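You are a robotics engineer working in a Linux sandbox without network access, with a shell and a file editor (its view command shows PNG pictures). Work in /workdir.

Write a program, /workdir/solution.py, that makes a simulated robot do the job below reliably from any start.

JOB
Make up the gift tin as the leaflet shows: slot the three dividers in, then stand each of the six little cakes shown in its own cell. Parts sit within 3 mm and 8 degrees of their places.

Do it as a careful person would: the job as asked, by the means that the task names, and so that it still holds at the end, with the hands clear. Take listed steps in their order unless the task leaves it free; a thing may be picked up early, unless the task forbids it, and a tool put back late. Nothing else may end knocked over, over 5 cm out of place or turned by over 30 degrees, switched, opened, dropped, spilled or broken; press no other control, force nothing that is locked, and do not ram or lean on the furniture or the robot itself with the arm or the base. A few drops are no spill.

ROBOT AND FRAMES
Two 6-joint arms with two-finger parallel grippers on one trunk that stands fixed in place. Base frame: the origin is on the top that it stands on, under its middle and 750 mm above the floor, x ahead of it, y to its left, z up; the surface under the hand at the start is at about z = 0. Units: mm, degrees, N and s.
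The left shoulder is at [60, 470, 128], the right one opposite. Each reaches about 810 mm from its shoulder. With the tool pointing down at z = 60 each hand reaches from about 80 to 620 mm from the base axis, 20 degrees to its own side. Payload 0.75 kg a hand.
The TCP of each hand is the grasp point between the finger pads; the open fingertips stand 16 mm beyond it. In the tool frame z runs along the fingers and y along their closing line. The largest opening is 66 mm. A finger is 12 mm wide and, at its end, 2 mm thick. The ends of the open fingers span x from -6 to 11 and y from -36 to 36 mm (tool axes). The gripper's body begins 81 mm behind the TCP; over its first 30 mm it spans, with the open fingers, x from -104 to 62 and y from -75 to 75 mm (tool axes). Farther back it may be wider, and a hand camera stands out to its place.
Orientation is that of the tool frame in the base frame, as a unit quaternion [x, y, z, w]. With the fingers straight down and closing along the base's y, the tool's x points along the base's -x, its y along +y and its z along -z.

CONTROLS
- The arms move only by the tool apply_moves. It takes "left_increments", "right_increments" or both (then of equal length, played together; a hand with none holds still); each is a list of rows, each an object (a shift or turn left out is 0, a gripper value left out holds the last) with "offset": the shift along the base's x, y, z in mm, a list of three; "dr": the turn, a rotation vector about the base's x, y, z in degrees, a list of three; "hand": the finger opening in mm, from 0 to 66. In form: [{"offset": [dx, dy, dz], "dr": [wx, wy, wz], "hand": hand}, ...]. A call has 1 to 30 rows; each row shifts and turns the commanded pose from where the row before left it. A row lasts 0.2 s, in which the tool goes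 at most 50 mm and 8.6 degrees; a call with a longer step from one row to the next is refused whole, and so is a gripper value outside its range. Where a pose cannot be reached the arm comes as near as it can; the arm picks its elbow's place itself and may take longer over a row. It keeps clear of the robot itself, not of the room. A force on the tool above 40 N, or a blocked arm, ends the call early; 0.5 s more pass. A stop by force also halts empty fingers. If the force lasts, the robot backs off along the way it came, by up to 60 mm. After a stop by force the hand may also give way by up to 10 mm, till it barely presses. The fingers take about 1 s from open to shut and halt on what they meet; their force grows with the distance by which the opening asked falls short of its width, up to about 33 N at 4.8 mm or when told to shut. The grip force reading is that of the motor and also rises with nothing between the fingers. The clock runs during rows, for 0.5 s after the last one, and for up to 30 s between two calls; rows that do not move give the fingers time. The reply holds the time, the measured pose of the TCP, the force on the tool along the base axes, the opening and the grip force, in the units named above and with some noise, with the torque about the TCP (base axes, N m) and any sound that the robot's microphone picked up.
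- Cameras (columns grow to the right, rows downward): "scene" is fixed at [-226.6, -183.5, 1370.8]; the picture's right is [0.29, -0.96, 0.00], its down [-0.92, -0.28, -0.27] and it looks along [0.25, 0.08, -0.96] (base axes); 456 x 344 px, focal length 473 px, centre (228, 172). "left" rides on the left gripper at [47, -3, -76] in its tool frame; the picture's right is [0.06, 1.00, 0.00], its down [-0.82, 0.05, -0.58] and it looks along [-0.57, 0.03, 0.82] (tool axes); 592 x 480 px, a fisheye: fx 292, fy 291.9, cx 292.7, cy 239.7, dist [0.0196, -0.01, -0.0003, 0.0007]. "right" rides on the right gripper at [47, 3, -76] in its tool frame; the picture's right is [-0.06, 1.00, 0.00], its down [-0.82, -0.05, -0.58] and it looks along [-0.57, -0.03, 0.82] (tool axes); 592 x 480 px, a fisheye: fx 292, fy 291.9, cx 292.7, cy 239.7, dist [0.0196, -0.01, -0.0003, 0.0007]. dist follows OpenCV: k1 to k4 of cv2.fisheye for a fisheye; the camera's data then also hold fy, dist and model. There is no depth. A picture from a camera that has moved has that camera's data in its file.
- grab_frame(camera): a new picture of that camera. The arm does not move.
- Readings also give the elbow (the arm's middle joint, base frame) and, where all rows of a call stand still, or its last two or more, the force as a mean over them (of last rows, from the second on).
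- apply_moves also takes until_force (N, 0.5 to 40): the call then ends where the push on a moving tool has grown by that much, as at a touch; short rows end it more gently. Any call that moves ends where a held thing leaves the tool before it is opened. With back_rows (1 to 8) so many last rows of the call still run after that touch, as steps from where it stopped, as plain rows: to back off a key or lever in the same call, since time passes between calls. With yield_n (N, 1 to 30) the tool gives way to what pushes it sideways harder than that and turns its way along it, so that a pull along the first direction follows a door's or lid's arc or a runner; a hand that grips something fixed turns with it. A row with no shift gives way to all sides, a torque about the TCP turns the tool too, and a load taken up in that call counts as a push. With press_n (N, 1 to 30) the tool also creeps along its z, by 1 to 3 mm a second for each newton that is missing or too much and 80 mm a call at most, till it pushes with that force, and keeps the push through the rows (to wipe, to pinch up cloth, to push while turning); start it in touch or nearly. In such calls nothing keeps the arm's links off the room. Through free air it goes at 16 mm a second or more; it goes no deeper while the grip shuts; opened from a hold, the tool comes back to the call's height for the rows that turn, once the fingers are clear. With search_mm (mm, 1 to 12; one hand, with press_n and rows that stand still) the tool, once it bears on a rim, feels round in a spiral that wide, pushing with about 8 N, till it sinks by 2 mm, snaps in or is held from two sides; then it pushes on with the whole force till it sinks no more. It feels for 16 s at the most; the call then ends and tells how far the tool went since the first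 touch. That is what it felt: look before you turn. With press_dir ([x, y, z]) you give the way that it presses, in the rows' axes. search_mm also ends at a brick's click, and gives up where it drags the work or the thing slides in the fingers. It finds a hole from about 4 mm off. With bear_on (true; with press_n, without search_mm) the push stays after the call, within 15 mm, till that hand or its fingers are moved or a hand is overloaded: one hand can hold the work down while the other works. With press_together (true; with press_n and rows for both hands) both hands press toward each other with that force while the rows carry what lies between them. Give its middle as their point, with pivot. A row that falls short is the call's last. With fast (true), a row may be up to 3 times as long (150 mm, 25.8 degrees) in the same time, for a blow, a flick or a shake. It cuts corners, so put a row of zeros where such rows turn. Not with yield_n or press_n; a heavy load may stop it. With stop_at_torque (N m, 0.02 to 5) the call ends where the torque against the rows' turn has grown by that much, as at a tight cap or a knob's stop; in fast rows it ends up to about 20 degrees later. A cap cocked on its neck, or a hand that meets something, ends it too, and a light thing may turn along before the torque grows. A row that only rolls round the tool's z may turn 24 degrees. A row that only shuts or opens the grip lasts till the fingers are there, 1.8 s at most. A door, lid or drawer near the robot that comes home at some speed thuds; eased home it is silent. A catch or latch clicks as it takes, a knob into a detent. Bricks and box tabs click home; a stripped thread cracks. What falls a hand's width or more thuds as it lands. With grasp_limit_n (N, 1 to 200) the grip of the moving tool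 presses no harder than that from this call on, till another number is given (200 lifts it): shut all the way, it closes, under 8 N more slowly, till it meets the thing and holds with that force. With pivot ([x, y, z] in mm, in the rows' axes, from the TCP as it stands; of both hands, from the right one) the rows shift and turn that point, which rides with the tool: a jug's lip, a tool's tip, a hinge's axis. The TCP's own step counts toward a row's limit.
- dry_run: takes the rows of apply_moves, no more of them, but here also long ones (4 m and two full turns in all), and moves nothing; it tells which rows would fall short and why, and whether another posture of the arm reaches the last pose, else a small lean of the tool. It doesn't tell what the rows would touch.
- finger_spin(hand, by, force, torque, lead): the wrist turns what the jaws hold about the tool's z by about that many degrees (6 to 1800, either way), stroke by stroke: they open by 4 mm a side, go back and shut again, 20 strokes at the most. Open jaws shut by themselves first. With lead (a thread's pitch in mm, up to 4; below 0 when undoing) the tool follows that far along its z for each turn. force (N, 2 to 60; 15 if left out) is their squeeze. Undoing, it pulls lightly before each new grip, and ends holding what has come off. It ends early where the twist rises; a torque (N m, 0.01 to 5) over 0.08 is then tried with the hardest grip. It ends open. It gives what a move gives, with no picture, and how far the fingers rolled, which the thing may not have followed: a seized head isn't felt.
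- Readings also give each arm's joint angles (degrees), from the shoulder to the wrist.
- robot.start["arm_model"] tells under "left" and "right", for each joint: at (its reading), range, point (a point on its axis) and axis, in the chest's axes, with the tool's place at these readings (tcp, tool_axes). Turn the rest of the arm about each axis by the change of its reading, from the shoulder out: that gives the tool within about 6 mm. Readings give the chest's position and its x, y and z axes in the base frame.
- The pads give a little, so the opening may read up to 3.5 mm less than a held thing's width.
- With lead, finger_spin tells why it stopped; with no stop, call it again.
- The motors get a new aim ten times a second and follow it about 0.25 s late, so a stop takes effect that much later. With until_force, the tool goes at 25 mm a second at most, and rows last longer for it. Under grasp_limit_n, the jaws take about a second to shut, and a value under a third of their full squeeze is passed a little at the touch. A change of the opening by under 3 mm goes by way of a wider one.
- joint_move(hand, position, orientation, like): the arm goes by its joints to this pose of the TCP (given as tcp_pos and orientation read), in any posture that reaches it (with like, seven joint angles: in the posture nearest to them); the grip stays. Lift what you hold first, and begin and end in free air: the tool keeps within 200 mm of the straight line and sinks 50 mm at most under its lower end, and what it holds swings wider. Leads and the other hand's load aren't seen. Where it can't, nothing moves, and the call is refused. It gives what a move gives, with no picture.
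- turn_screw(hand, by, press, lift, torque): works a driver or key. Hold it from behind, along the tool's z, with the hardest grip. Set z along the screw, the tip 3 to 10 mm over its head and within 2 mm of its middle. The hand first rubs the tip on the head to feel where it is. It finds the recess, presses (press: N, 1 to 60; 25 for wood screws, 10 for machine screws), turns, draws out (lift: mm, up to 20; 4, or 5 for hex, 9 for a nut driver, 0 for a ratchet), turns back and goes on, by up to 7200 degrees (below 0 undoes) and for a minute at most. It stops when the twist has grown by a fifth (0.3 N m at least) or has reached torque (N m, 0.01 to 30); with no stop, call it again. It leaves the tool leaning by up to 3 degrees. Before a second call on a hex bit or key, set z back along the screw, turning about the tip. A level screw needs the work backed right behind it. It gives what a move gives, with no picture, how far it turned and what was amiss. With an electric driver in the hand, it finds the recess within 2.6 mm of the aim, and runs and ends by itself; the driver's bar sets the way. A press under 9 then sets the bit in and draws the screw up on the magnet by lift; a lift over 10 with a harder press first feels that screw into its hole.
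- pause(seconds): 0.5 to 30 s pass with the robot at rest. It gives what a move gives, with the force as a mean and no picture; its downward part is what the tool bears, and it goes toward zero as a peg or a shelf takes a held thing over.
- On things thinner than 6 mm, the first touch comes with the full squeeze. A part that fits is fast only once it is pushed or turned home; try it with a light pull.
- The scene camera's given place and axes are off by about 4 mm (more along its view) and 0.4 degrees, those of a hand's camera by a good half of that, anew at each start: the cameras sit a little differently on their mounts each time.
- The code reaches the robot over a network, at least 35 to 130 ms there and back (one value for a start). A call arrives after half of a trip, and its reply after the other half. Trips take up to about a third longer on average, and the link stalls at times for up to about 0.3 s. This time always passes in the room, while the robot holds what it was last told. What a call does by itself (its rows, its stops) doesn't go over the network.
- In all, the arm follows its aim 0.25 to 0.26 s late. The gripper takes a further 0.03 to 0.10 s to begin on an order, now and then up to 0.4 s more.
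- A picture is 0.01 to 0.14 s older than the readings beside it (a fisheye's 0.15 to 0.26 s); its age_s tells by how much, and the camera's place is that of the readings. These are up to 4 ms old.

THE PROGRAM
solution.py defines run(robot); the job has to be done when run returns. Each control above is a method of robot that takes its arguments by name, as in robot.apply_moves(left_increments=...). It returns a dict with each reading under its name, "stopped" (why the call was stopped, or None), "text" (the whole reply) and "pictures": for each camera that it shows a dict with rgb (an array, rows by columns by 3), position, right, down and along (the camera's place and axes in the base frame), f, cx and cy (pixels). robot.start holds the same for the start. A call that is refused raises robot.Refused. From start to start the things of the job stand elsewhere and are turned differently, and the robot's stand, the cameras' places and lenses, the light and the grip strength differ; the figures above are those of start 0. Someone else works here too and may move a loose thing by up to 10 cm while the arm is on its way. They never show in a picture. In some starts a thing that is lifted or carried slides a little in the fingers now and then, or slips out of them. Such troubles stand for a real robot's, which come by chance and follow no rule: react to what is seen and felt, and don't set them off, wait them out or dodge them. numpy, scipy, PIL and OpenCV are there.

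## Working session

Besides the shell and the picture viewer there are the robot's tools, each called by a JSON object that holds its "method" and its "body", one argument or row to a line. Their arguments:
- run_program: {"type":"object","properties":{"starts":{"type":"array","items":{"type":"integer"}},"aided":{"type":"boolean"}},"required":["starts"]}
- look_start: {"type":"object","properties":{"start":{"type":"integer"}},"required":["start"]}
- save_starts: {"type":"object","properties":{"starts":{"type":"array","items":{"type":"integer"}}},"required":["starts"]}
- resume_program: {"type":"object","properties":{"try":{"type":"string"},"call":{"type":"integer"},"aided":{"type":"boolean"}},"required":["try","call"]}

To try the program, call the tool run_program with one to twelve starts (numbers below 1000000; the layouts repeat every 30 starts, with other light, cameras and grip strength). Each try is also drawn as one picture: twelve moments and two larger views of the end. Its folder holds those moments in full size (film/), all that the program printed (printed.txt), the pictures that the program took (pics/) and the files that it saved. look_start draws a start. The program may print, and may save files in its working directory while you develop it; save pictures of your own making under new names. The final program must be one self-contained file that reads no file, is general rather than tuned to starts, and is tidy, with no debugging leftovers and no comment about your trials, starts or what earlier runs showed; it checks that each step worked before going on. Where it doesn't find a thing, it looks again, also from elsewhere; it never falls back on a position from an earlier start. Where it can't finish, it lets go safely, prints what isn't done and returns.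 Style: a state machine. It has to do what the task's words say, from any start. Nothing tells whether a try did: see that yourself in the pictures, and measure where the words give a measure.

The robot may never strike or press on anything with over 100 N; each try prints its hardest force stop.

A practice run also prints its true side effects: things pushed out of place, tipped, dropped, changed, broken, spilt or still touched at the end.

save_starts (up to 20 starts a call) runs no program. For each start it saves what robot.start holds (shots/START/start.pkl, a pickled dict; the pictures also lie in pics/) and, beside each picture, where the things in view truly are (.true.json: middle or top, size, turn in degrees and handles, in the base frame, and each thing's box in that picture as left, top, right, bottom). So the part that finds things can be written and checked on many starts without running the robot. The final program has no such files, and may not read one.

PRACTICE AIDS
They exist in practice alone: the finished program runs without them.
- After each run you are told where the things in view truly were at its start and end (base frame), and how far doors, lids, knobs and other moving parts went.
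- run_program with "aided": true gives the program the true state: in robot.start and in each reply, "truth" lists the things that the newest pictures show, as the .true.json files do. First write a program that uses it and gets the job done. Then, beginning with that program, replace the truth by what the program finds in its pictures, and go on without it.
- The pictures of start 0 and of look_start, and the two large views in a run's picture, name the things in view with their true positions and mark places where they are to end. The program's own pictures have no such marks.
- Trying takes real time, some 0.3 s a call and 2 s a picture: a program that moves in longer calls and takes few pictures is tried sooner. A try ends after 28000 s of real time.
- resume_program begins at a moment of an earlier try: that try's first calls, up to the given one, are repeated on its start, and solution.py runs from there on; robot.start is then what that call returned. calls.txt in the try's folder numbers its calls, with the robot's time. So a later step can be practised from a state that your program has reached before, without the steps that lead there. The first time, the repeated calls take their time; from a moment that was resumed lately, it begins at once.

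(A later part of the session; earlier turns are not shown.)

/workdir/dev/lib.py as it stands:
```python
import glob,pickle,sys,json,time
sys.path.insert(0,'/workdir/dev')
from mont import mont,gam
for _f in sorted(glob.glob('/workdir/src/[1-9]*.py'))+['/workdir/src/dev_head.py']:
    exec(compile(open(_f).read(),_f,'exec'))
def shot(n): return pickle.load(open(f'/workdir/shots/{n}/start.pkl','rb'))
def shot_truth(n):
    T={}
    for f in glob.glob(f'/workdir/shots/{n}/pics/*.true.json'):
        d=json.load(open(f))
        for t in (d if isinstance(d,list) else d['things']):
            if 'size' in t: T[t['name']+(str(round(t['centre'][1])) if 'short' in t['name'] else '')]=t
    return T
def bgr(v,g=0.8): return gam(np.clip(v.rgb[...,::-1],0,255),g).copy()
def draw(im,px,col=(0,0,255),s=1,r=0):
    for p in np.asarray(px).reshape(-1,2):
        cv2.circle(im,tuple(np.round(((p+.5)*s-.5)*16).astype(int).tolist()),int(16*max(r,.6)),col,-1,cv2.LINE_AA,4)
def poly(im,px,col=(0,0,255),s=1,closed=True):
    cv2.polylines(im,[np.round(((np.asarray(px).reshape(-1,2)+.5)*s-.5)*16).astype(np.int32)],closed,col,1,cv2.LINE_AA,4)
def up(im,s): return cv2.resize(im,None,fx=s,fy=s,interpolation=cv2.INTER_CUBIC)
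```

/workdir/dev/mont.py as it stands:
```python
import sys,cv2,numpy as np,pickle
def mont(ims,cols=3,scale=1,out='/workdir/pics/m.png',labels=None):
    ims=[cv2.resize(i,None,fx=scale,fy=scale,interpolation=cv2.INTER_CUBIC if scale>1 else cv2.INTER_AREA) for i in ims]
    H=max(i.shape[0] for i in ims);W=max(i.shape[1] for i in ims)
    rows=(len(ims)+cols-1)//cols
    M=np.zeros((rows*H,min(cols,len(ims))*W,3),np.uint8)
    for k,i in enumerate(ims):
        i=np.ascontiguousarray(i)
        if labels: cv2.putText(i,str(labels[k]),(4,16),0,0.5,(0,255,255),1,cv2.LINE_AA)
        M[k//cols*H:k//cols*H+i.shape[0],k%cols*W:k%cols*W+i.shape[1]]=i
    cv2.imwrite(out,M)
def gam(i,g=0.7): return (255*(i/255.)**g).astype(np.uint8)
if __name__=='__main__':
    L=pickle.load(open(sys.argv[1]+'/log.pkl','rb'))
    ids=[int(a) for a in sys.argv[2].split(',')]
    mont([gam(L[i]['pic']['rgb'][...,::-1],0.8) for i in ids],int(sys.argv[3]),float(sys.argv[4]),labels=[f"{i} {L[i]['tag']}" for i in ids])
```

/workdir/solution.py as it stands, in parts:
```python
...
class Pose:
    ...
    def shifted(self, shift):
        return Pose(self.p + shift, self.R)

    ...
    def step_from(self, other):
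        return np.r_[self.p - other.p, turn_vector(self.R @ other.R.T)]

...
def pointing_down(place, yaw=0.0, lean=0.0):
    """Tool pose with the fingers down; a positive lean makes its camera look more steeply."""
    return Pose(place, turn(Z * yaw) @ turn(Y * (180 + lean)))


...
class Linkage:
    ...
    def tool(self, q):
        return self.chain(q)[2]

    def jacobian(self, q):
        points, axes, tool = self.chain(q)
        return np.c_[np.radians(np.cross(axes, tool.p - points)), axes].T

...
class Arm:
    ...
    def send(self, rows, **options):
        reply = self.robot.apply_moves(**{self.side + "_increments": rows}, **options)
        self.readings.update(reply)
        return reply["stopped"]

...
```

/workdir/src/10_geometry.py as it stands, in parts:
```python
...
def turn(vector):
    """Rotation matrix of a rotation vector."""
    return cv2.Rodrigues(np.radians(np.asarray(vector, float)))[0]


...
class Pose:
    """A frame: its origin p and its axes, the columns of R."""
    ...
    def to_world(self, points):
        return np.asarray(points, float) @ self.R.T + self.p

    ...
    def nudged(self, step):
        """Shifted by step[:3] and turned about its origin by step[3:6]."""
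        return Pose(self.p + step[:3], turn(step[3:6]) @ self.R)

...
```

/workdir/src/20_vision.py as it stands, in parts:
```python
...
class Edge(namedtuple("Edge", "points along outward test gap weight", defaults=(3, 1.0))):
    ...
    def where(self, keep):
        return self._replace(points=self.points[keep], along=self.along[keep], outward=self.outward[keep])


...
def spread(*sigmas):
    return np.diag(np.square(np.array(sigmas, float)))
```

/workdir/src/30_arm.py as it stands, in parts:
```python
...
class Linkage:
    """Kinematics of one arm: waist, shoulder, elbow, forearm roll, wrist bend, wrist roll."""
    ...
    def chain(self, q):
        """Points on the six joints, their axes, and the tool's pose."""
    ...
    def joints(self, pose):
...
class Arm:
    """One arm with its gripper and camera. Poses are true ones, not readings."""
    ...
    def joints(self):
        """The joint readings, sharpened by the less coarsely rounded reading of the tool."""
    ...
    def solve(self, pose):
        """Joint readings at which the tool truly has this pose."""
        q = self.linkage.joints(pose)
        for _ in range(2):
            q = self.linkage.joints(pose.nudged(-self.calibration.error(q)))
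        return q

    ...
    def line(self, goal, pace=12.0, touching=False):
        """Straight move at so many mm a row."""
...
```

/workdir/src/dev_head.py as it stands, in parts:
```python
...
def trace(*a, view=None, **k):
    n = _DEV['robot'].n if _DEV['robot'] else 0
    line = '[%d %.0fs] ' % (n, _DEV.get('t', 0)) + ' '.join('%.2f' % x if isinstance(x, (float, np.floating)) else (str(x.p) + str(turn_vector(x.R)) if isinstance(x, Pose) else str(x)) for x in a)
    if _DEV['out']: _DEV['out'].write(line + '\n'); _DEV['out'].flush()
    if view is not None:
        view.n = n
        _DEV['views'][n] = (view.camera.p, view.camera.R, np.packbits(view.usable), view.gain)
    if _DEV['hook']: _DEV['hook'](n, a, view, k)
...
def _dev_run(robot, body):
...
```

```bash
cd /workdir && cat runs/008*/trace.txt | cut -d']' -f2- | sed 's/  */ /g; s/\[ /[/g' | cut -c1-150
```

```text
 big [3.21 -1.74 3.7 -0.48 -0.18 0.02]
 lines [3.18 2.07 2.43 1.31] [-1.16 0.35 0.5 0.06 0.07 -0. ]
 lines [7.2 3.22 0.87 0.63] [-0.23 0.53 -0.08 0.19 0.11 0.03]
 lines [7.17 1.81 1.48 0.92] [-0.31 0.24 -0.81 0.2 -0.02 -0.1 ]
 lines [1.7 1.83 1.3 1.89] [-1.13 -0.43 1.44 -0.19 0.11 -0.08]
 settle [2.89 1.75 2.46 0.84] [-0.11 -0.47 0.45 -0.51 0.03 -0.02]
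 settle [2.1 1.36 1.34 1.22] [0.09 0.54 1.02 -0.03 0.36 0.05]
 settle [1.8 1.29 1.85 0.54] [0.35 -0.19 -0.07 -0.26 -0.23 -0.08]
 down [-0.05 0.33 -3.27 -0.07 -0.13 -0.09]
 down [0.66 -1.49 2.52 -0.55 -0.36 -0.1 ]
 down [0.65 -0.98 1.81 -0.36 -0.27 0.02]
 down [0.84 -1.47 2.22 -0.32 -0.26 0.18]
 down [0.64 -0.87 0.32 0. -0.09 -0.08]
 [-0.12 -0.14 -0.66 0.34 0.38 -0.03 0.25 0.62 0.28 0.06 0.1 0.14] [0.04 0.02 0.02 -0.02 -0.01 0.02]
 big [0.7 -0.12 2.79 -0.43 -1.56 -0.44]
 lines [0.93 1.48 2.03 1.59] [-1.44 -0.62 0.22 0.07 0.1 -0.1 ]
 lines [2.52 1.09 0.93 1.13] [-1.04 -0.38 -0.12 -0.06 0.16 -0.1 ]
 lines [1.19 0.72 0.68 0.63] [-0.57 0.04 0.24 -0.04 0.1 -0.07]
 lines [1.24 0.59 0.87 0.98] [-0.75 0.27 0.55 0.16 0.07 0.04]
 settle [0.73 1.06 1.05 2. ] [-1.16 1.43 -0.32 0.12 0.71 0.14]
 settle [1.38 1.26 0.58 0.61] [-0.16 -0.14 0.39 0.15 0.36 -0.13]
 settle [1.41 0.82 0.71 1.01] [-0.68 -0.16 -0.65 0.26 0.21 -0. ]
 down [0.22 -0.08 0.24 0.36 0.06 0. ]
 down [0.14 -0.89 2.04 -0.29 -0.21 -0.01]
 down [0.11 -0.38 -0.47 -0.15 -0.11 -0.05]
 down [-0.08 -0.29 0.83 0.13 0.02 -0.06]
 down [0.01 -0.38 -1.36 0.23 0.07 -0.05]
 [0.38 -0.72 0.2 -1.24 -0.85 0.55 0.26 0.74 0.32 0.05 0.06 0.13] [0.01 0.04 0.03 0.03 -0. 0.05]
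 big [-1.11 -0.69 -6.99 0.91 2.13 0.47]
 lines [4.14 0.71 0.79 2.1 ] [-0.83 0.24 1.89 -0.26 0.05 -0.15]
 lines [2.59 0.83 1.06 0.42] [0.18 -0.08 0.36 -0.04 0. -0.05]
 lines [1.61 1.14 0.85 0.66] [-0.32 0.37 0.36 0.14 0.07 -0.21]
 lines [1.41 0.75 2.4 0.66] [0.05 -0.61 0.18 -0.11 -0.03 0.11]
 settle [2.84 1.12 0.46 0.76] [-0.48 0.47 0.22 0.2 0.18 -0.07]
 settle [1.29 0.86 0.82 0.82] [-0.64 0.32 0.02 0.32 0.24 0.06]
 settle [1.28 0.86 1.01 1.61] [-0.03 -0.18 1.56 -0.35 -0.04 -0.09]
 down [0.56 0.61 -0.88 0.09 -0.06 0.04]
 down [0.54 0.24 0.66 0.09 0.03 0.07]
 down [0.38 -0.49 0.95 -0.34 -0.14 0.04]
 down [-0.03 -0.19 -0.24 -0.25 -0.01 0.07]
 down [0.06 -0.09 0.65 0.02 -0.08 -0.13]
 [-0.36 0.52 -0.33 0.27 -0.25 -0.5 0.26 0.64 0.35 0.05 0.05 0.1 ] [-0.03 -0.01 -0.04 -0. -0.03 0.05]
 real 57.68 cpu 1.29
 big [2.1 -3.27 5.5 -0.71 0.01 -0.07]
 lines [3.06 2.17 1.24 0.73] [-0.07 0.65 0.29 0.1 0.06 -0.04]
 lines [7.68 3.23 0.67 3.17] [-0.72 -0.37 -3.06 0.11 0.18 -0. ]
 lines [2.94 1.11 1.61 1.54] [-0.12 0.33 1.49 0.1 -0.06 -0.02]
 lines [1.41 0.81 0.49 0.97] [0.26 -0.87 -0.16 -0.26 -0.08 -0.11]
 settle [2.15 1.54 1.39 1.59] [0.2 -0.39 -1.44 -0.18 -0.49 -0.01]
 settle [1.91 1.19 1.18 1.36] [-0.22 0.33 1.12 -0.01 0.66 0.01]
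 settle [1.3 1.14 1.16 1.49] [0.25 -0.89 -0.98 -0.16 -0.61 0.03]
 down [0.15 0.84 -1.18 0.18 -0.25 -0.06]
 down [0.32 0.67 -0.38 0.14 -0.17 -0.03]
 down [0.56 0.49 0.91 0.11 -0.2 0.01]
 down [-0.25 -0.98 2.12 -0.2 0.11 0.03]
 down [-0.24 -0.26 -1.48 -0.06 0.11 0.08]
 [-0.04 -0.08 -1.26 0.23 0.64 -0.2 0.28 0.73 0.39 0.1 0.06 0.26] [-0.05 0.01 0.01 -0.02 -0.01 -0.02]
 big [-0.8 1. -1. 0. -1.66 -0.14]
 lines [2.83 0.87 1.81 1.11] [-0.02 -1.02 0.34 -0.21 0.12 0.13]
 lines [0.86 0.94 1.2 1.15] [-0.93 0.05 -0.63 0.05 0.25 -0.02]
 lines [1.43 1.26 1.07 1. ] [-0.86 -0.15 -0.44 -0.03 0.19 0.05]
 lines [0.7 0.97 0.31 0.55] [-0.23 -0.16 0.47 0.01 -0.05 0.05]
 settle [0.6 0.97 0.79 1.99] [-0.37 1.46 1.19 0.06 0.51 0.14]
 settle [1.8 1.01 0.91 0.93] [-0.34 -0.16 0.21 0.43 0.71 0.03]
 settle [1.87 1.06 0.95 0.95] [0.12 -0.89 0.26 0.06 0.1 -0.1 ]
 down [0.42 0.92 -1.45 0.48 -0.01 -0.12]
 down [0.12 -0.18 -1.15 0.18 0.06 -0.11]
 down [0.01 -0.07 -0.46 0.17 0.06 -0.11]
 down [0.4 -0.27 -0.76 0.16 0.04 -0.1 ]
 down [0.31 -0.17 0.05 0.07 -0.01 0.02]
 [0.39 -0.81 0.31 -1.34 -0.95 0.62 0.28 0.73 0.38 0.1 0.05 0.27] [0.04 -0.05 -0. 0.04 -0. 0.01]
 big [-1.7 -0.03 -6.3 1.05 1.96 0.38]
 lines [5.35 1.54 1.05 1.21] [-0.12 -0.75 0.89 -0.12 0.05 -0.29]
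 lines [1.73 0.69 1.18 0.89] [0.1 0.81 0.28 0.21 0.01 0.01]
 lines [0.47 1.57 0.65 0.91] [0.57 0.61 -0.13 0.22 -0.16 0.2 ]
 lines [0.94 1.18 0.59 0.48] [-0.05 -0.4 -0.1 -0.14 -0.04 0.21]
 settle [2.1 1.29 1. 0.63] [-0.05 0.18 -0.47 0.36 0.09 0.02]
 settle [0.8 0.62 0.6 0.64] [-0.08 0.45 -0.04 -0.35 -0.28 0.05]
 settle [1.73 1.81 1.13 0.99] [-0.33 0.31 -0.84 0.17 -0.12 0.16]
 down [-0.64 0.31 -0.96 0.13 0.07 0.12]
 down [-0.07 -0.19 0.48 -0.09 -0.08 0.09]
 down [-0.45 0.39 0.16 -0.16 -0.1 0.02]
 down [-0.02 -0.21 0.15 -0.2 -0.1 0.05]
 down [0.27 0.13 -0.33 0.25 -0.04 -0.01]
 [-0.16 0.46 -0.38 0.09 -0.23 -0.21 0.28 0.63 0.4 0.08 0.06 0.24] [-0.03 -0.04 0. -0.04 0.02 -0. ]
 real 57.66 cpu 1.25
```

```bash
cd /workdir/dev && cat > a.py <<'E'
from lib import *
class F: pass
ims=[]
for run,n in(('008_start21',21),('008_start5',5)):
    C,V=pickle.load(open(f'/workdir/runs/{run}/calls.pkl','rb'))
    f=F();f.start=shot(n);rd=dict(C[0][2]);a=Arm(f,'left',rd);lk=a.linkage
    cmd=a.reading;D=[]
    for i,(nm,k,r) in enumerate(C):
        if nm=='apply_moves' and 'left_increments' in k:
            for row in k['left_increments']: cmd=cmd.nudged(np.r_[row.get('offset',[0,0,0]),row.get('dr',[0,0,0])])
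            rd.update(r);D.append(np.r_[lk.joints(cmd),a.joints])
    D=np.array(D)
    for seg in (0,1,2):
        if n==5 and seg: continue
        S=D[seg*34:seg*34+30]
        for j in range(6):
            im=np.full((300,330,3),255,np.uint8);c=S[:,j];q=S[:,6+j];off=np.median(c-q);m=q.mean()
            for g in np.arange(-2,2.1,.5): cv2.line(im,(0,int(150-g*70)),(330,int(150-g*70)),(220,220,220))
            poly(im,np.c_[np.arange(30)*11,150-(c-off-m)*70],(0,0,255),closed=False);poly(im,np.c_[np.arange(30)*11,150-(q-m)*70],(255,0,0),closed=False)
            ims.append(im)
mont(ims,6)
E
python a.py
```

```text
(no output)
```

View /workdir/pics/m.png

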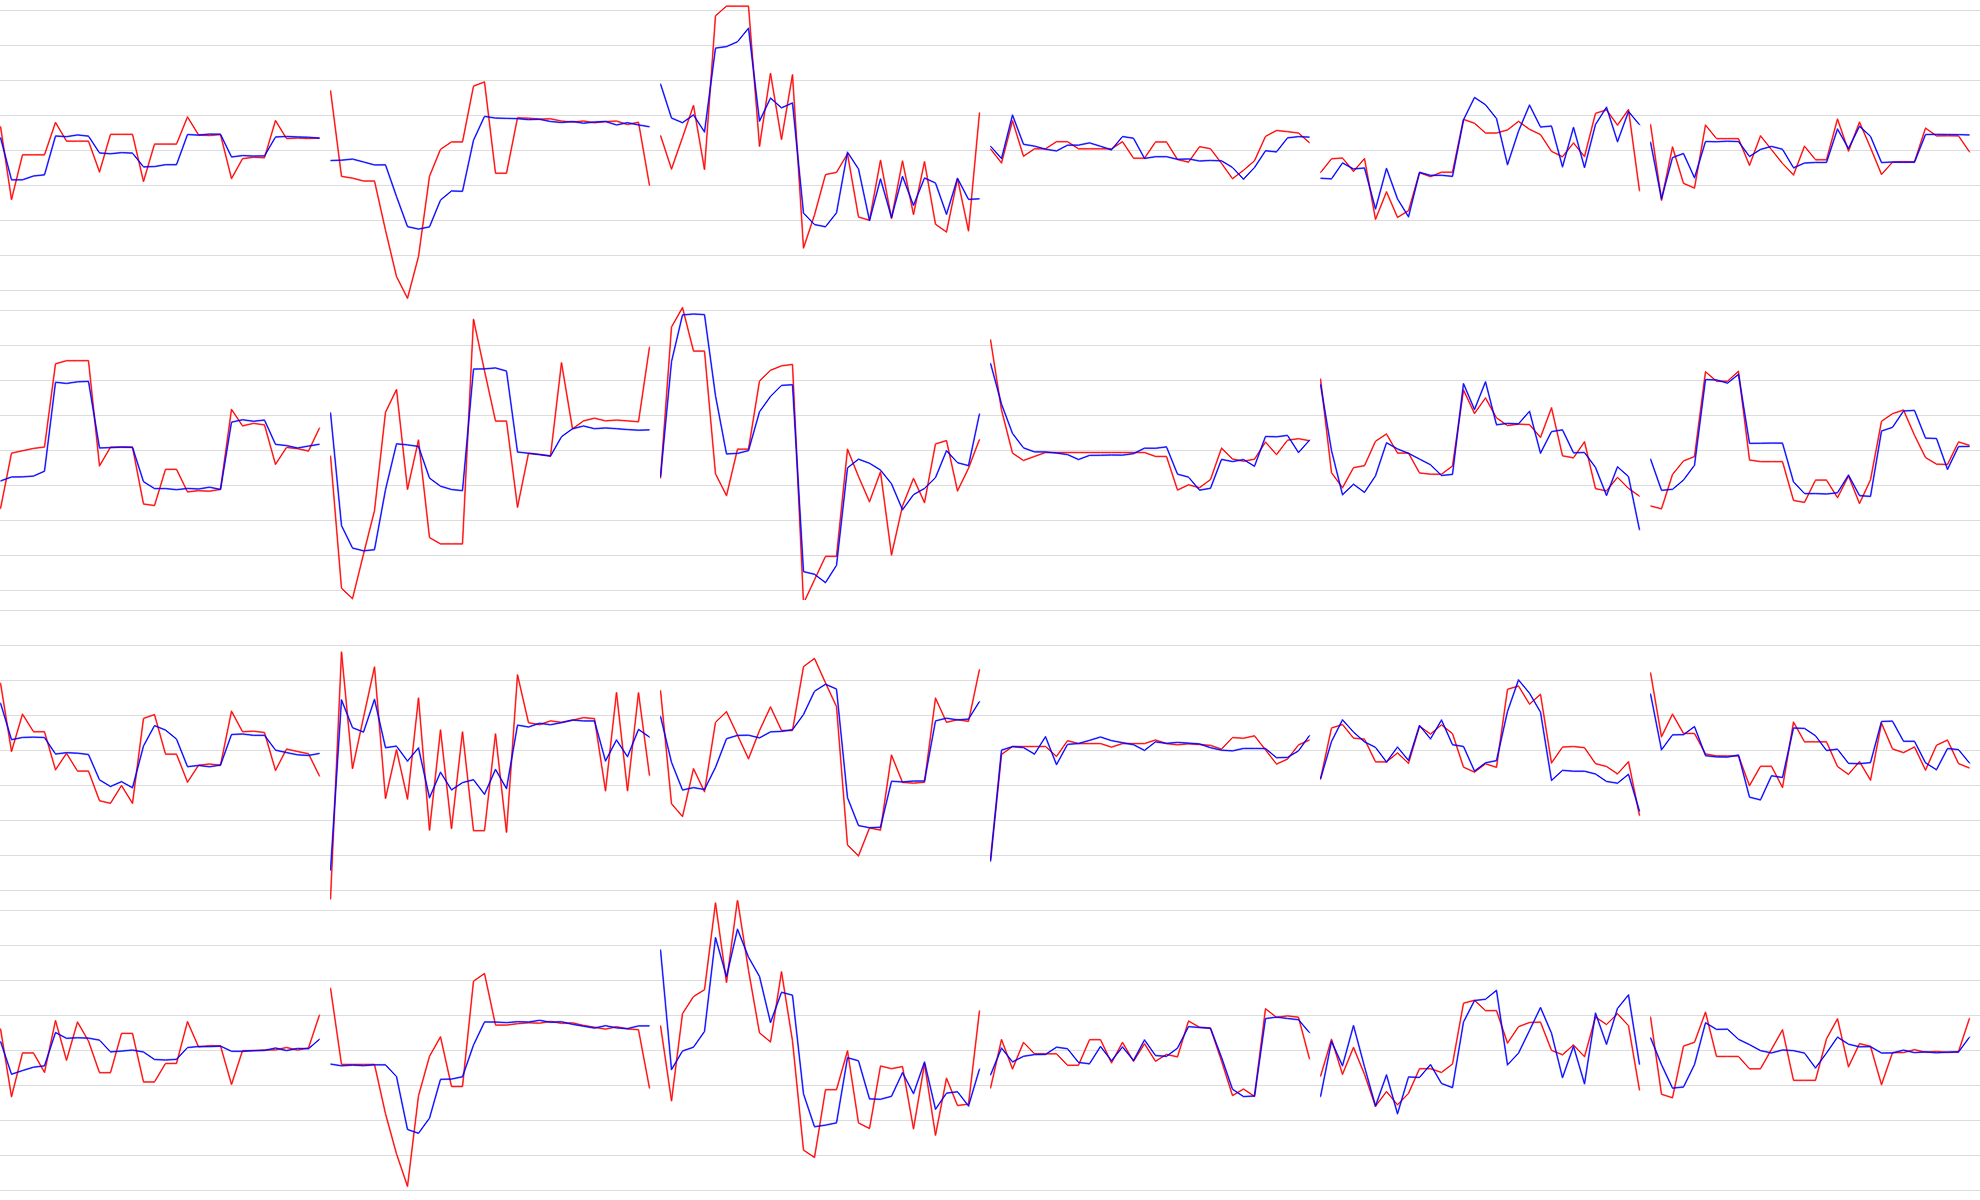

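```bash
cd /workdir && cat > src/exp2.py <<'E'
def body(robot):
    readings=dict(robot.start);L,R=Arm(robot,'left',readings),Arm(robot,'right',readings)
    R.line(pointing_down((250,-400,200)),40)
    def go(a,goal,n=1,wait=2,**k):
        s=goal.step_from(a.command);a.command=goal
        a.send([{'offset':(s[:3]/n).tolist(),'dr':(s[3:]/n).tolist()}]*n+[{'offset':[0,0,0]}]*wait,**k)
        J=a.linkage.jacobian(a.joints)
        tau=J[:3].T@np.array(readings['left_force'])*np.degrees(1)/1000+J[3:].T@np.array(readings['left_moment'])
        trace('c',a.linkage.joints(a.command)-q0,'q',a.joints-q0,'tau',tau)
    g=pointing_down((250,60,110));lk=L.linkage;q0=lk.joints(g)
    go(L,g,15)
    q=q0.copy();e=np.eye(6)
    trace('bend')
    for i in range(20): q=q+.06*e[4];go(L,lk.tool(q))
    trace('outback')
    for i in range(5): go(L,lk.tool(q0));go(L,lk.tool(q))
    trace('elbow')
    for i in range(20): q=q+.08*e[2];go(L,lk.tool(q))
    trace('shoulder in band')
    for i in range(10): go(L,lk.tool(q+e[1]*(.4 if i%2 else -.4)))
    trace('z')
    g=lk.tool(q)
    for i in range(20): g=g.shifted(-.3*Z);go(L,g)
def run(robot): _dev_run(robot,body)
E
cat src/[1-4]*.py src/dev_head.py src/exp2.py > solution.py
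```

```text
(no output)
```

{"method": "run_program", "body": {
  "starts": [21],
  "aided": true
}}

```text
start 21: the program ran to its end; ended at 102 s after 82 calls; force stops 0; side effects: none; picture: runs/009_start21/film.png
truly, at the start (base frame, mm): long divider middle [290.0, 170.0, 21.0], turned -180.0 degrees; short divider middle [290.0, 220.0, 21.0], turned -180.0 degrees; short divider middle [290.0, 270.0, 21.0], turned -180.0 degrees; pink fondant cake middle [128.0, -4.0, 16.0], turned 126.0 degrees; chocolate truffle middle [290.0, -140.0, 25.0], turned 81.0 degrees; green macaron middle [362.0, -206.0, 23.0], turned 81.0 degrees; lemon fondant cake middle [362.0, -272.0, 24.0], turned 90.0 degrees; raspberry dome middle [149.0, -169.0, 20.0], turned -96.0 degrees; coconut ball middle [311.0, -202.0, 25.0], turned 8.0 degrees; apricot dome middle [362.0, -140.0, 24.0], turned 72.0 degrees; gift tin middle [290.0, 5.0, 22.0], turned -90.0 degrees; purple macaron middle [218.0, -140.0, 23.0], turned 90.0 degrees; blue pastry board middle [290.0, 5.0, 9.0], turned -90.0 degrees; gift tin leaflet middle [556.0, 35.0, 133.0], turned -95.0 degrees
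truly, at the end (base frame, mm): long divider middle [290.0, 170.0, 21.0], turned -180.0 degrees; short divider middle [290.0, 220.0, 21.0], turned -180.0 degrees; short divider middle [290.0, 270.0, 21.0], turned -180.0 degrees; pink fondant cake middle [128.0, -4.0, 16.0], turned 126.0 degrees; chocolate truffle middle [290.0, -140.0, 25.0], turned 81.0 degrees; green macaron middle [362.0, -206.0, 23.0], turned 81.0 degrees; lemon fondant cake middle [362.0, -272.0, 24.0], turned 90.0 degrees; raspberry dome middle [149.0, -169.0, 20.0], turned -96.0 degrees; coconut ball middle [311.0, -202.0, 25.0], turned 8.0 degrees; gift tin middle [290.0, 5.0, 22.0], turned -90.0 degrees; blue pastry board middle [290.0, 5.0, 9.0], turned -90.0 degrees; purple macaron middle [218.0, -140.0, 23.0], turned 90.0 degrees; apricot dome middle [362.0, -140.0, 24.0], turned 72.0 degrees; gift tin leaflet middle [556.0, 35.0, 133.0], turned -95.0 degrees
```

```bash
cd /workdir && cat runs/009*/trace.txt | cut -d']' -f2- | sed 's/  */ /g; s/\[ /[/g; s/0\././g' | cut -c1-150
```

```text
 c [. . . . . .] q [-.08 -.67 -.05 -.33 .12 .18] tau [-.56 -1.68 -1.5 -.21 -.21 -.07]
 bend
 c [. . . . .06 . ] q [-.08 -.66 -.03 -.32 .12 .18] tau [-.32 -1.36 -1.26 -.15 -.24 -.06]
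 c [. . . . .12 . ] q [-.08 -.66 .07 -.33 .09 .18] tau [-.51 -1.28 -1.23 -.23 -.24 -.09]
 c [. . . . .18 . ] q [-.08 -.62 .28 -.31 -.02 .18] tau [-.13 -.92 -.31 -.01 .26 -.08]
 c [. . . . .24 . ] q [-.04 -.63 .34 -.37 -.05 .16] tau [.2 -1.14 -.42 .09 .24 -.05]
 c [. . . . .3 . ] q [-.04 -.58 .31 -.39 -.02 .16] tau [-.34 -.61 -.28 -.09 .09 -.04]
 c [. . . . .36 . ] q [-.05 -.6 .44 -.39 -.1 .16] tau [-.13 -1.16 -1.01 -.01 -.15 -.04]
 c [. . . . .42 . ] q [-.05 -.59 .45 -.41 -.08 .16] tau [-.3 -1.3 -1.16 -.12 -.16 -.06]
 c [. . . . .48 . ] q [-.05 -.58 .47 -.41 -.08 .16] tau [. -.65 -.78 .03 -.2 -.04]
 c [. . . . .54 . ] q [-.01 -.56 .45 -.2 .28 .19] tau [.17 -.56 -.43 -.03 -.06 -.07]
 c [. . . . .6 . ] q [-.01 -.56 .47 -.17 .29 .19] tau [-.23 -.52 -.25 -.18 .07 -.03]
 c [. . . . .66 . ] q [-.01 -.54 .46 -.19 .31 .19] tau [-.17 -.5 -.04 -.17 .19 -.06]
 c [. . . . .72 . ] q [. -.53 .47 -.18 .3 .19] tau [.64 .05 .05 .19 .05 . ]
 c [. . . . .78 . ] q [-. -.55 .51 -.19 .27 .19] tau [-.12 -.37 -.07 -.13 .18 .01]
 c [. . . . .84 . ] q [-.01 -.58 .58 -.3 .8 .16] tau [-.15 .41 2.16 -.02 1.34 -.08]
 c [. . . . .9 . ] q [-.01 -.57 .57 -.3 .79 .16] tau [-.27 .47 2.02 -.13 1.22 -.11]
 c [. . . . .96 . ] q [.01 -.53 .51 -.32 .84 .17] tau [-.03 .02 1.58 -.02 1.12 -.04]
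 c [. . . . 1.02 . ] q [.02 -.51 .5 -.33 .85 .17] tau [-.17 -.24 .35 -.04 .37 -.03]
 c [. . . . 1.08 . ] q [.02 -.5 .5 -.33 .85 .17] tau [.22 -.52 .14 .11 .35 -.06]
 c [. . . . 1.14 . ] q [.02 -.5 .51 -.33 .85 .18] tau [-.39 -.74 -.01 -.14 .34 -.07]
 c [. . . . 1.2 . ] q [.02 -.49 .51 -.33 .85 .18] tau [-.17 -.41 .29 -.04 .42 -.06]
 outback
 c [. . . . . .] q [.01 -.46 .49 -.31 -.17 .17] tau [-.27 -.72 -.71 -.2 -.11 -.01]
 c [. . . . 1.2 . ] q [.05 -.48 .53 -.28 .88 .18] tau [.17 -.53 -.44 .11 -.16 -.03]
 c [. . . . . .] q [.06 -.47 .52 -.31 -.11 .19] tau [.01 -.44 .2 -.08 .45 -.01]
 c [. . . . 1.2 . ] q [.03 -.46 .51 -.19 1.09 .17] tau [.06 .12 1.08 .07 .69 -.03]
 c [. . . . . .] q [.01 -.43 .49 -.26 -.02 .17] tau [-.63 .25 .78 -.26 .55 -.07]
 c [. . . . 1.2 . ] q [.03 -.46 .47 -.19 1.2 .17] tau [-.27 .3 1.65 -.14 .97 -.02]
 c [. . . . . .] q [.05 -.49 .54 -.23 -.14 .18] tau [.08 -.3 -.62 -.1 -.25 -.02]
 c [. . . . 1.2 . ] q [.07 -.43 .48 -.26 1. .18] tau [. -.25 -.15 -.03 -.01 -.02]
 c [. . . . . .] q [.05 -.45 .5 -.2 .01 .21] tau [.15 -.25 .08 .06 .25 -.02]
 c [. . . . 1.2 . ] q [.03 -.43 .51 -.29 .53 .18] tau [-.22 -.93 -1.58 -.07 -.78 -.07]
 elbow
 c [. . .08 . 1.2 . ] q [.05 -.46 .65 -.32 .51 .25] tau [-.09 -.37 -1.38 -.04 -.81 -.09]
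 c [. . .16 . 1.2 . ] q [.02 -.46 .66 -.1 .9 .19] tau [.16 -.4 -.55 .01 -.3 -.01]
 c [. . .24 . 1.2 . ] q [.01 -.45 .68 -.1 .82 .19] tau [-.1 -1.18 -2.16 -.11 -.95 -.01]
 c [. . .32 . 1.2 . ] q [.02 -.43 .7 -.11 .84 .19] tau [.03 -.89 -1.81 -.09 -.86 -.03]
 c [. . .4 . 1.2 . ] q [.02 -.43 .88 -.11 .72 .2 ] tau [.2 -1.14 -2.44 .03 -1.16 .03]
 c [. . .48 . 1.2 . ] q [.07 -.45 1.06 -.09 .52 .21] tau [-.1 -.93 -2.32 -.06 -1.21 .03]
 c [. . .56 . 1.2 . ] q [.04 -.45 1.31 -.4 .63 .19] tau [-.21 -.44 -.79 -.16 -.41 -.05]
 c [. . .64 . 1.2 . ] q [.05 -.45 1.32 -.39 .62 .19] tau [-.2 -.93 -1.68 -.19 -.73 -.07]
 c [. . .72 . 1.2 . ] q [.05 -.45 1.36 -.36 .6 .19] tau [-.19 -.88 -1.58 -.19 -.69 -.08]
 c [. . .8 . 1.2 . ] q [.05 -.45 1.65 -.33 .39 .25] tau [-.2 -.95 -1.75 -.15 -.92 -.03]
 c [. . .88 . 1.2 . ] q [.04 -.46 1.66 -.33 .4 .25] tau [.18 -.86 -1.83 .02 -.98 -.04]
 c [. . .96 . 1.2 . ] q [.05 -.46 1.68 -.33 .41 .25] tau [.5 -.2 -1.12 .14 -.79 -.01]
 c [. . 1.04 . 1.2 . ] q [.06 -.47 1.67 -.2 .81 .22] tau [.03 -.16 -.39 -.06 -.28 .02]
 c [. . 1.12 . 1.2 . ] q [.07 -.47 1.69 -.2 .82 .22] tau [.06 -.77 -1.52 -.05 -.77 -.01]
 c [. . 1.2 . 1.2 . ] q [.06 -.49 1.73 -.17 .8 .21] tau [.2 -.66 -1.36 .04 -.69 -.03]
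 c [. . 1.28 . 1.2 . ] q [.07 -.47 1.77 -.2 .71 .22] tau [.33 -1.46 -2.32 .04 -.92 -.02]
 c [. . 1.36 . 1.2 . ] q [.05 -.46 2.17 -.19 .49 .21] tau [-.01 -1.03 -2.49 -.03 -1.26 .08]
 c [. . 1.44 . 1.2 . ] q [.05 -.48 2.22 -.19 .47 .21] tau [.12 -.77 -2.12 -.01 -1.13 -.02]
 c [. . 1.52 . 1.2 . ] q [.04 -.48 2.25 -.19 .48 .21] tau [.11 -.64 -1.96 -.02 -1.08 -.03]
 c [. . 1.6 . 1.2 . ] q [.04 -.46 2.4 -.17 .42 .21] tau [.58 -1.21 -2.53 .23 -1.2 . ]
 shoulder in band
 c [. -.4 1.6 . 1.2 . ] q [.06 -.47 2.41 -.16 .86 .21] tau [.11 .87 .01 -.01 -.49 -.02]
 c [. .4 1.6 . 1.2 . ] q [.06 -.46 2.4 -.18 .71 .18] tau [-.02 -1.08 -1.1 -.08 -.21 -.02]
 c [. -.4 1.6 . 1.2 . ] q [.06 -.49 2.45 -.2 .68 .24] tau [-.1 -.1 -1.05 .03 -.8 -. ]
 c [. .4 1.6 . 1.2 . ] q [.05 -.51 2.56 -.31 .93 .19] tau [-.34 .08 1.58 -.09 1.04 -.02]
 c [. -.4 1.6 . 1.2 . ] q [.07 -.49 2.57 -.34 .52 .26] tau [-.32 .45 -1.46 -.25 -1.33 -.01]
 c [. .4 1.6 . 1.2 . ] q [.06 -.49 2.57 -.31 .6 .25] tau [-.48 -.62 -.57 -.27 -.18 -.04]
 c [. -.4 1.6 . 1.2 . ] q [.08 -.48 2.53 -.39 .79 .27] tau [.06 1.07 -.14 .06 -.72 -.06]
 c [. .4 1.6 . 1.2 . ] q [.08 -.5 2.56 -.39 .74 .27] tau [-.39 -.47 -.24 -.23 .12 -.06]
 c [. -.4 1.6 . 1.2 . ] q [.07 -.51 2.57 -.18 .81 .29] tau [.2 1.12 .02 .01 -.6 . ]
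 c [. .4 1.6 . 1.2 . ] q [.07 -.52 2.59 -.17 .79 .28] tau [.08 -.06 .87 .04 .69 .02]
 z
 c [. .02 1.63 . 1.15 . ] q [.08 -.54 2.6 -.22 .5 .25] tau [.08 -.55 -1.6 .08 -.87 -.04]
 c [. .03 1.67 . 1.1 . ] q [.08 -.52 2.6 -.22 .5 .25] tau [-.36 -.34 -1.45 -.12 -.84 -.03]
 c [. .05 1.7 . 1.05 . ] q [.08 -.54 2.63 -.24 .49 .25] tau [.26 -.45 -1.35 .18 -.7 -.02]
 c [. .07 1.73 . 1. . ] q [.07 -.55 2.66 -.21 .3 .25] tau [-.04 -.36 -1.58 .05 -.92 .01]
 c [. .08 1.77 . .95 . ] q [.07 -.54 2.67 -.21 .3 .25] tau [.17 -.53 -1.62 .11 -.84 -.04]
 c [. .1 1.8 . .9 . ] q [.07 -.55 2.69 -.21 .31 .25] tau [.28 -.52 -1.68 .13 -.91 -.01]
 c [. .12 1.83 . .85 . ] q [.07 -.55 2.73 -.21 .27 .25] tau [-.09 -.36 -.87 -. -.43 -.04]
 c [. .13 1.87 . .8 . ] q [.09 -.53 2.73 -.22 .28 .26] tau [-.06 -.62 -.86 .02 -.26 -. ]
 c [. .15 1.9 . .75 . ] q [.09 -.54 2.75 -.22 .08 .26] tau [.16 -1.05 -1.73 .08 -.68 -.06]
 c [. .17 1.93 . .7 . ] q [.11 -.52 2.77 -.27 .07 .27] tau [-.13 -1.27 -1.92 -. -.71 -.02]
 c [. .19 1.97 . .65 . ] q [.11 -.52 2.79 -.27 .08 .27] tau [.09 -.63 -1.22 .1 -.54 -.03]
 c [. .2 2. . .6 . ] q [.09 -.53 2.89 -.28 -.02 .26] tau [-.13 -.95 -2.08 -.05 -1.01 -.04]
 c [. .22 2.03 . .55 . ] q [.1 -.55 2.95 -.28 -.04 .26] tau [-.43 -.51 -.82 -.11 -.3 -.01]
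 c [. .24 2.07 . .5 . ] q [.1 -.53 2.95 -.29 -.03 .27] tau [-.47 -.57 -.6 -.16 -.08 .01]
 c [. .26 2.1 . .45 . ] q [.1 -.54 2.96 -.29 -.02 .27] tau [-.17 -.58 -.5 -.02 -.05 -.01]
 c [. .27 2.13 . .4 . ] q [.1 -.53 2.99 -.29 -.09 .27] tau [-.51 -.49 -.73 -.21 -.2 -.06]
 c [. .29 2.16 . .35 . ] q [.09 -.55 3.01 -.3 -.07 .26] tau [-.29 -.54 -.85 -.13 -.3 -.03]
 c [. .31 2.2 . .3 . ] q [.1 -.56 3.04 -.3 -.27 .27] tau [-.17 -.95 -1.33 -.05 -.45 .02]
 c [. .33 2.23 . .25 . ] q [.1 -.57 3.09 -.3 -.31 .27] tau [.07 -.57 -1.13 .04 -.49 -.05]
 c [. .34 2.26 . .2 . ] q [.09 -.53 3.07 -.28 -.26 .26] tau [-. -.72 -1.11 .04 -.39 -.01]
 real 46.93 cpu .53
```

```bash
cd /workdir/dev && cat > ikfit.py <<'E'
from lib import *
class F: pass
def load(run,n):
    C,V=pickle.load(open(f'/workdir/runs/{run}/calls.pkl','rb'))
    f=F();f.start=shot(n);rd=dict(C[0][2]);a=Arm(f,'left',rd);lk=a.linkage
    cmd=a.reading;D=[]
    for i,(nm,k,r) in enumerate(C):
        if nm=='apply_moves' and 'left_increments' in k:
            cs=[]
            for row in k['left_increments']:
                cmd=cmd.nudged(np.r_[row.get('offset',[0,0,0]),row.get('dr',[0,0,0])]);cs.append(lk.joints(cmd))
            rd.update(r);D.append((cs,a.joints,lk.jacobian(a.joints)))
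    return D
def sim(D,tp,tr,w,lam,sub,first):
    A=[];aim=D[0][0][-1].copy();last=aim.copy()
    for cs,q,J in D[1:]:
        W=np.r_[[1e-3]*3,[w*np.pi/180]*3];Jw=J*W[:,None]*180/np.pi
        K=np.degrees(np.linalg.solve(Jw.T@Jw+lam**2*np.eye(6),Jw.T))*W
        for c in cs:
            for s in range(sub):
                t=last+(c-last)*(s+1)/sub
                for it in range(30):
                    e=J@(t-aim)
                    if (it or not first) and e[:3]@e[:3]<tp*tp and e[3:]@e[3:]<tr*tr:break
                    aim=aim+K@e
            last=c
        A.append(aim)
    return np.array(A)
if __name__=='__main__':
    D=load('009_start21',21);Q=np.array([d[1] for d in D[1:]]);R=[]
    def score(A):
        best=9
        for Fr in(.05,.1,.15,.2):
            x=A[0,4];P=[]
            for a in A[:,4]: x=np.clip(x,a-Fr,a+Fr);P.append(x)
            best=min(best,np.std(Q[:,4]-P))
        return best
    print(score(np.array([d[0][-1] for d in D[1:]])))
    for p in itertools.product((.3,.5,.6,.8,1),(.3,.46,.57,.7),(.1,.15,.2,.3,.5),(.02,.035,.05,.08,.12),(1,2,4,10),(0,)):
        R.append((round(score(sim(D,*p)),3),p))
    R.sort();print(*R[:12],sep='\n')
E
time python ikfit.py
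```

```text
0.22393730011254667
(np.float64(0.232), (0.3, 0.3, 0.2, 0.02, 1, 0))
(np.float64(0.232), (0.3, 0.3, 0.3, 0.02, 1, 0))
(np.float64(0.232), (0.3, 0.3, 0.5, 0.02, 1, 0))
(np.float64(0.232), (0.3, 0.3, 0.5, 0.035, 1, 0))
(np.float64(0.232), (0.3, 0.46, 0.2, 0.02, 1, 0))
(np.float64(0.232), (0.3, 0.46, 0.3, 0.02, 1, 0))
(np.float64(0.232), (0.3, 0.46, 0.5, 0.02, 1, 0))
(np.float64(0.232), (0.3, 0.46, 0.5, 0.035, 1, 0))
(np.float64(0.232), (0.3, 0.57, 0.2, 0.02, 1, 0))
(np.float64(0.232), (0.3, 0.57, 0.3, 0.02, 1, 0))
(np.float64(0.232), (0.3, 0.57, 0.5, 0.02, 1, 0))
(np.float64(0.232), (0.3, 0.57, 0.5, 0.035, 1, 0))
real	0m30.330s
user	0m30.286s
sys	0m0.085s
```

```bash
cd /workdir/dev && cat > lagfit.py <<'E'
from ikfit import *
from scipy.optimize import minimize
DS=[load('008_start21',21),load('008_start5',5),load('006_start21',21)]
def ev(p,show=False):
    F0=p[:6];sf,rp,rr,rj,q0,q1,thr,slack,creep=p[6:]
    E=[]
    for D in DS:
        x=np.r_[np.zeros(6),F0];P=np.diag(np.r_[np.ones(6),(sf*F0)**2]);q=D[0][1]-20;since=0
        for cs,qn,J in D:
            pred=q.copy()
            for c in cs: pred=np.clip(pred,c-x[:6]-x[6:],c-x[:6]+x[6:])
            pred+=creep*(cs[-1]-x[:6]-pred)
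            mv=qn-q;big=np.abs(mv).max()>8
            since=0 if big else since+1
            if since>1:E.append(J@(qn-pred))
            P[:6,:6]+=np.eye(6)*(q0+q1*np.abs(mv).max())**2
            Ji=np.linalg.inv(J);Rn=Ji@spread(rp,rp,rp,rr,rr,rr)@Ji.T+np.eye(6)*rj**2
            lag=cs[-1]-qn
            beyond=lag-x[:6]
            moved=np.abs(mv)>thr;stuck=~moved&(np.abs(beyond)>x[6:]-slack)
            d=np.where(moved,np.sign(mv),np.sign(beyond));use=moved|stuck
            H=np.c_[np.eye(6),np.diag(d)][use];y=(lag+stuck*d*slack)[use]
            K=P@H.T@np.linalg.inv(H@P@H.T+Rn[np.ix_(use,use)]);x=x+K@(y-H@x);P=P-K@H@P
            q=qn
        if show:print(x)
    E=np.array(E)
    if show: print(np.sqrt((E**2).mean(0)),np.median(np.abs(E),0))
    return np.mean(np.linalg.norm(E[:,:3]*(1,1,.5),axis=1))
p0=np.array([.3,.65,.45,.15,.15,.3,.15,.25,.25,.04,.02,.015,.1,.03,.03])
print(ev(p0,1))
r=minimize(lambda z:ev(p0*np.exp(z))+.002*z@z,np.zeros(len(p0)),method='Powell',options=dict(maxfev=1500,xtol=.05,ftol=1e-3))
print(np.round(p0*np.exp(r.x),3).tolist(),ev(p0*np.exp(r.x),1))
E
time python lagfit.py
```

```text
[-0.44  0.54 -0.37  0.32 -0.24 -0.49  0.3   0.62  0.34  0.11  0.01  0.22]
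[-0.09  0.47 -0.44  0.22 -0.2  -0.26  0.3   0.65  0.44  0.13  0.03  0.3 ]
[ 0.48 -1.03  0.56 -1.25 -0.91  0.78  0.32  0.76  0.39  0.13  0.08  0.27]
[0.48 0.61 0.97 0.18 0.12 0.12] [0.27 0.36 0.4  0.13 0.07 0.05]
0.7808482230372666
[-0.44  0.46 -0.43  0.33 -0.21 -0.48  0.33  0.7   0.43  0.11  0.08  0.26]
[-0.11  0.44 -0.48  0.22 -0.17 -0.25  0.33  0.68  0.5   0.12  0.08  0.29]
[ 0.5  -1.04  0.55 -1.24 -0.92  0.78  0.37  0.77  0.45  0.11  0.09  0.27]
[0.44 0.55 0.89 0.17 0.11 0.12] [0.27 0.38 0.38 0.12 0.07 0.04]
[0.437, 0.712, 0.675, 0.113, 0.092, 0.276, 0.075, 0.257, 0.233, 0.058, 0.012, 0.021, 0.128, 0.072, 0.073] 0.7250918076744804
real	0m26.158s
user	0m24.874s
sys	0m0.199s
```

```bash
cd /workdir/dev && cat > a.py <<'E'
from lib import *
class F: pass
for run,n in(('008_start21',21),('008_start5',5)):
    C,V=pickle.load(open(f'/workdir/runs/{run}/calls.pkl','rb'))
    f=F();f.start=shot(n);rd=dict(C[0][2]);a=Arm(f,'left',rd);lk=a.linkage
    cmd=a.reading;D=[];print('start err',pointing_down(cmd.p).step_from(cmd))
    for i,(nm,k,r) in enumerate(C):
        if nm=='apply_moves' and 'left_increments' in k:
            for row in k['left_increments']: cmd=cmd.nudged(np.r_[row.get('offset',[0,0,0]),row.get('dr',[0,0,0])])
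            rd.update(r);D.append(cmd.step_from(a.reading))
    D=np.array(D)
    for seg in range(3): print(D[seg*34+4:seg*34+29].mean(0))
for n in range(0,40,4):
    s=shot(n);print(s['left_orientation'],s['right_orientation'])
E
python a.py
```

```text
start err [ 0.    0.    0.   -0.91 -0.83  0.26]
[ 0.06 -1.82  7.2  -0.75 -0.   -0.1 ]
[ 0.91 -1.23  6.94 -0.82 -1.79 -0.05]
[ 1.99 -1.52 -1.88 -0.14  0.35  0.03]
start err [ 0.    0.    0.   -0.93 -0.93  0.34]
[ 0.82 -1.97  7.9  -0.77 -0.03 -0.2 ]
[ 0.9  -1.72  7.04 -0.98 -1.78  0.01]
[ 1.62 -2.33 -0.62 -0.17  0.15 -0.05]
[0.004, 1.0, 0.005, -0.004] [0.0, 1.0, -0.003, -0.009]
[0.004, 1.0, 0.011, -0.005] [0.0, 1.0, -0.002, -0.009]
[0.002, 1.0, 0.001, -0.01] [0.001, 1.0, -0.001, -0.008]
[-0.001, 1.0, 0.001, -0.009] [0.0, 1.0, -0.003, -0.006]
[0.003, 1.0, 0.008, -0.006] [-0.004, 1.0, -0.009, -0.008]
[0.004, 1.0, 0.01, -0.007] [-0.002, 1.0, -0.004, -0.01]
[0.004, 1.0, 0.009, -0.007] [-0.004, 1.0, -0.008, -0.006]
[0.003, 1.0, 0.009, -0.007] [-0.003, 1.0, -0.007, -0.007]
[0.003, 1.0, 0.009, -0.007] [-0.003, 1.0, -0.008, -0.007]
[0.001, 1.0, 0.006, -0.008] [-0.005, 1.0, -0.01, -0.007]
```

```bash
cd /workdir/dev && ls ../runs/005_start21; tail -22 ../runs/005_start21/solution.py
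```

```text
D.pkl
calls.txt
film
film.png
log.pkl
pics
printed.txt
solution.py
    to('left',np.array([330,420,70.]),down(0,25))
    for w in [66,50,35,20,8,0,66]:
        to('left',*cmd['left'],wait=7,hand=w); x.pic('left','w%d'%w)
    to('right',np.array([330,-420,70.]),down(0,25))
    for w in [66,50,35,20,8,0,66]:
        to('right',*cmd['right'],wait=7,hand=w); x.pic('right','w%d'%w)
    to('right',np.array([260,-200,120.]),down(0))
    q=ik('right',*cmd['right'])
    for d in [1]*10+[-1]*14+[1]*14:
        q=q+d*np.array([.15,.15,-.15,.4,.4,.4]); to('right',*fk('right',q),wait=2)
    rng=np.random.default_rng(0)
    for h,s in(('right',-1),('left',1)):
        to(h,np.array([260,250*s,150.]),down(0))
        for i in range(22):
            if i%2==0:
                p=np.array([rng.uniform(200,330),s*rng.uniform(20,220),rng.uniform(80,160)]);R=down(-s*rng.uniform(0,110),rng.uniform(-25,25),rng.uniform(-15,15))
            else:
                p=p+rng.normal(size=3)*5; R=Rot.from_rotvec(rng.normal(size=3)*3,degrees=True).as_matrix()@R
            to(h,p,R,wait=2); x.pic(h,'rand')
        to(h,np.array([260,400*s,200.]),down(0))
    pickle.dump(D,open('D.pkl','wb'))
    x.save()
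```

```bash
cd /workdir/dev && cat > a.py <<'E'
from lib import *
from scipy.optimize import least_squares
s=shot(21);LK={h:Linkage(s['arm_model'][h],np.array(s['chest position'])) for h in('left','right')}
for run in ('005_start2','005_start21','005_start54'):
  D=pickle.load(open(f'../runs/{run}/D.pkl','rb'))
  for h in('left','right'):
    lk=LK[h];d=[(Pose(*c),np.delete(r[h+'_joint angles'],2)) for hh,c,r in D if hh==h]
    Q=np.array([x[1] for x in d]);mv=np.diff(Q,axis=0,prepend=Q[:1]);idx=np.where(np.abs(mv).max(1)>1.5)[0]
    def res(z):
        o=[]
        for i in idx:
            c,q=d[i];cq=lk.joints(Pose(c.p+z[:3],c.R@turn(z[3:6])))
            P,A,T=lk.chain(q);tq=(A*np.cross(T.to_world((z[18],0,z[19]))-P,Z)).sum(1)/100
            o.append((cq-q-z[6:12]*tq-z[12:18]*np.sign(mv[i]))*(np.abs(mv[i])>.3))
        return np.r_[np.ravel(o),z[:6]*.1,z[6:12]*.01,(z[18]+20)*.01,(z[19]+120)*.01]
    r=least_squares(res,np.r_[np.zeros(18),-20,-120]);print(h,r.x,np.sqrt((r.fun[:-14].reshape(-1,6)**2).mean(0)))
E
python a.py
```

```text
left [  -0.35    2.04    6.38    2.12   -1.85    1.8     0.      0.16    0.28    2.23    0.97    1.46    0.34    0.54    0.42    0.07    0.12    0.71  -50.96 -142.73] [0.34 0.48 0.94 0.35 0.63 1.19]
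right [  -2.27   -1.58    8.93   -1.04   -0.57   -0.02    0.      0.25    0.1     1.5     1.25    2.43    0.32    0.54    0.49    0.09    0.04    0.29  -10.77 -128.38] [0.15 0.27 0.2  0.15 0.17 0.2 ]
left [   1.72    0.88    6.9     2.25   -2.01    1.87    0.      0.09    0.42    3.24    1.13    0.86    0.31    0.52    0.48    0.05    0.16    0.76  -39.13 -148.31] [0.43 0.72 1.42 0.42 0.85 1.36]
right [  -1.27   -0.58    7.5    -0.81   -0.74   -0.05    0.      0.23    0.12    0.77    1.14    2.05    0.31    0.51    0.43    0.12    0.1     0.27   -9.03 -127.49] [0.1  0.23 0.23 0.12 0.14 0.21]
left [   1.82    0.61    6.31    2.32   -2.19    1.96   -0.      0.08    0.42    2.57    0.94    0.81    0.33    0.38    0.42    0.12    0.21    0.82  -51.83 -145.68] [0.39 0.78 1.42 0.39 0.91 1.32]
right [  -2.32   -1.28    7.11   -1.02   -0.56    0.08    0.      0.24    0.12    1.      0.83   -0.4     0.29    0.53    0.45    0.09    0.1     0.23   -9.11 -121.94] [0.14 0.32 0.27 0.19 0.18 0.25]
```

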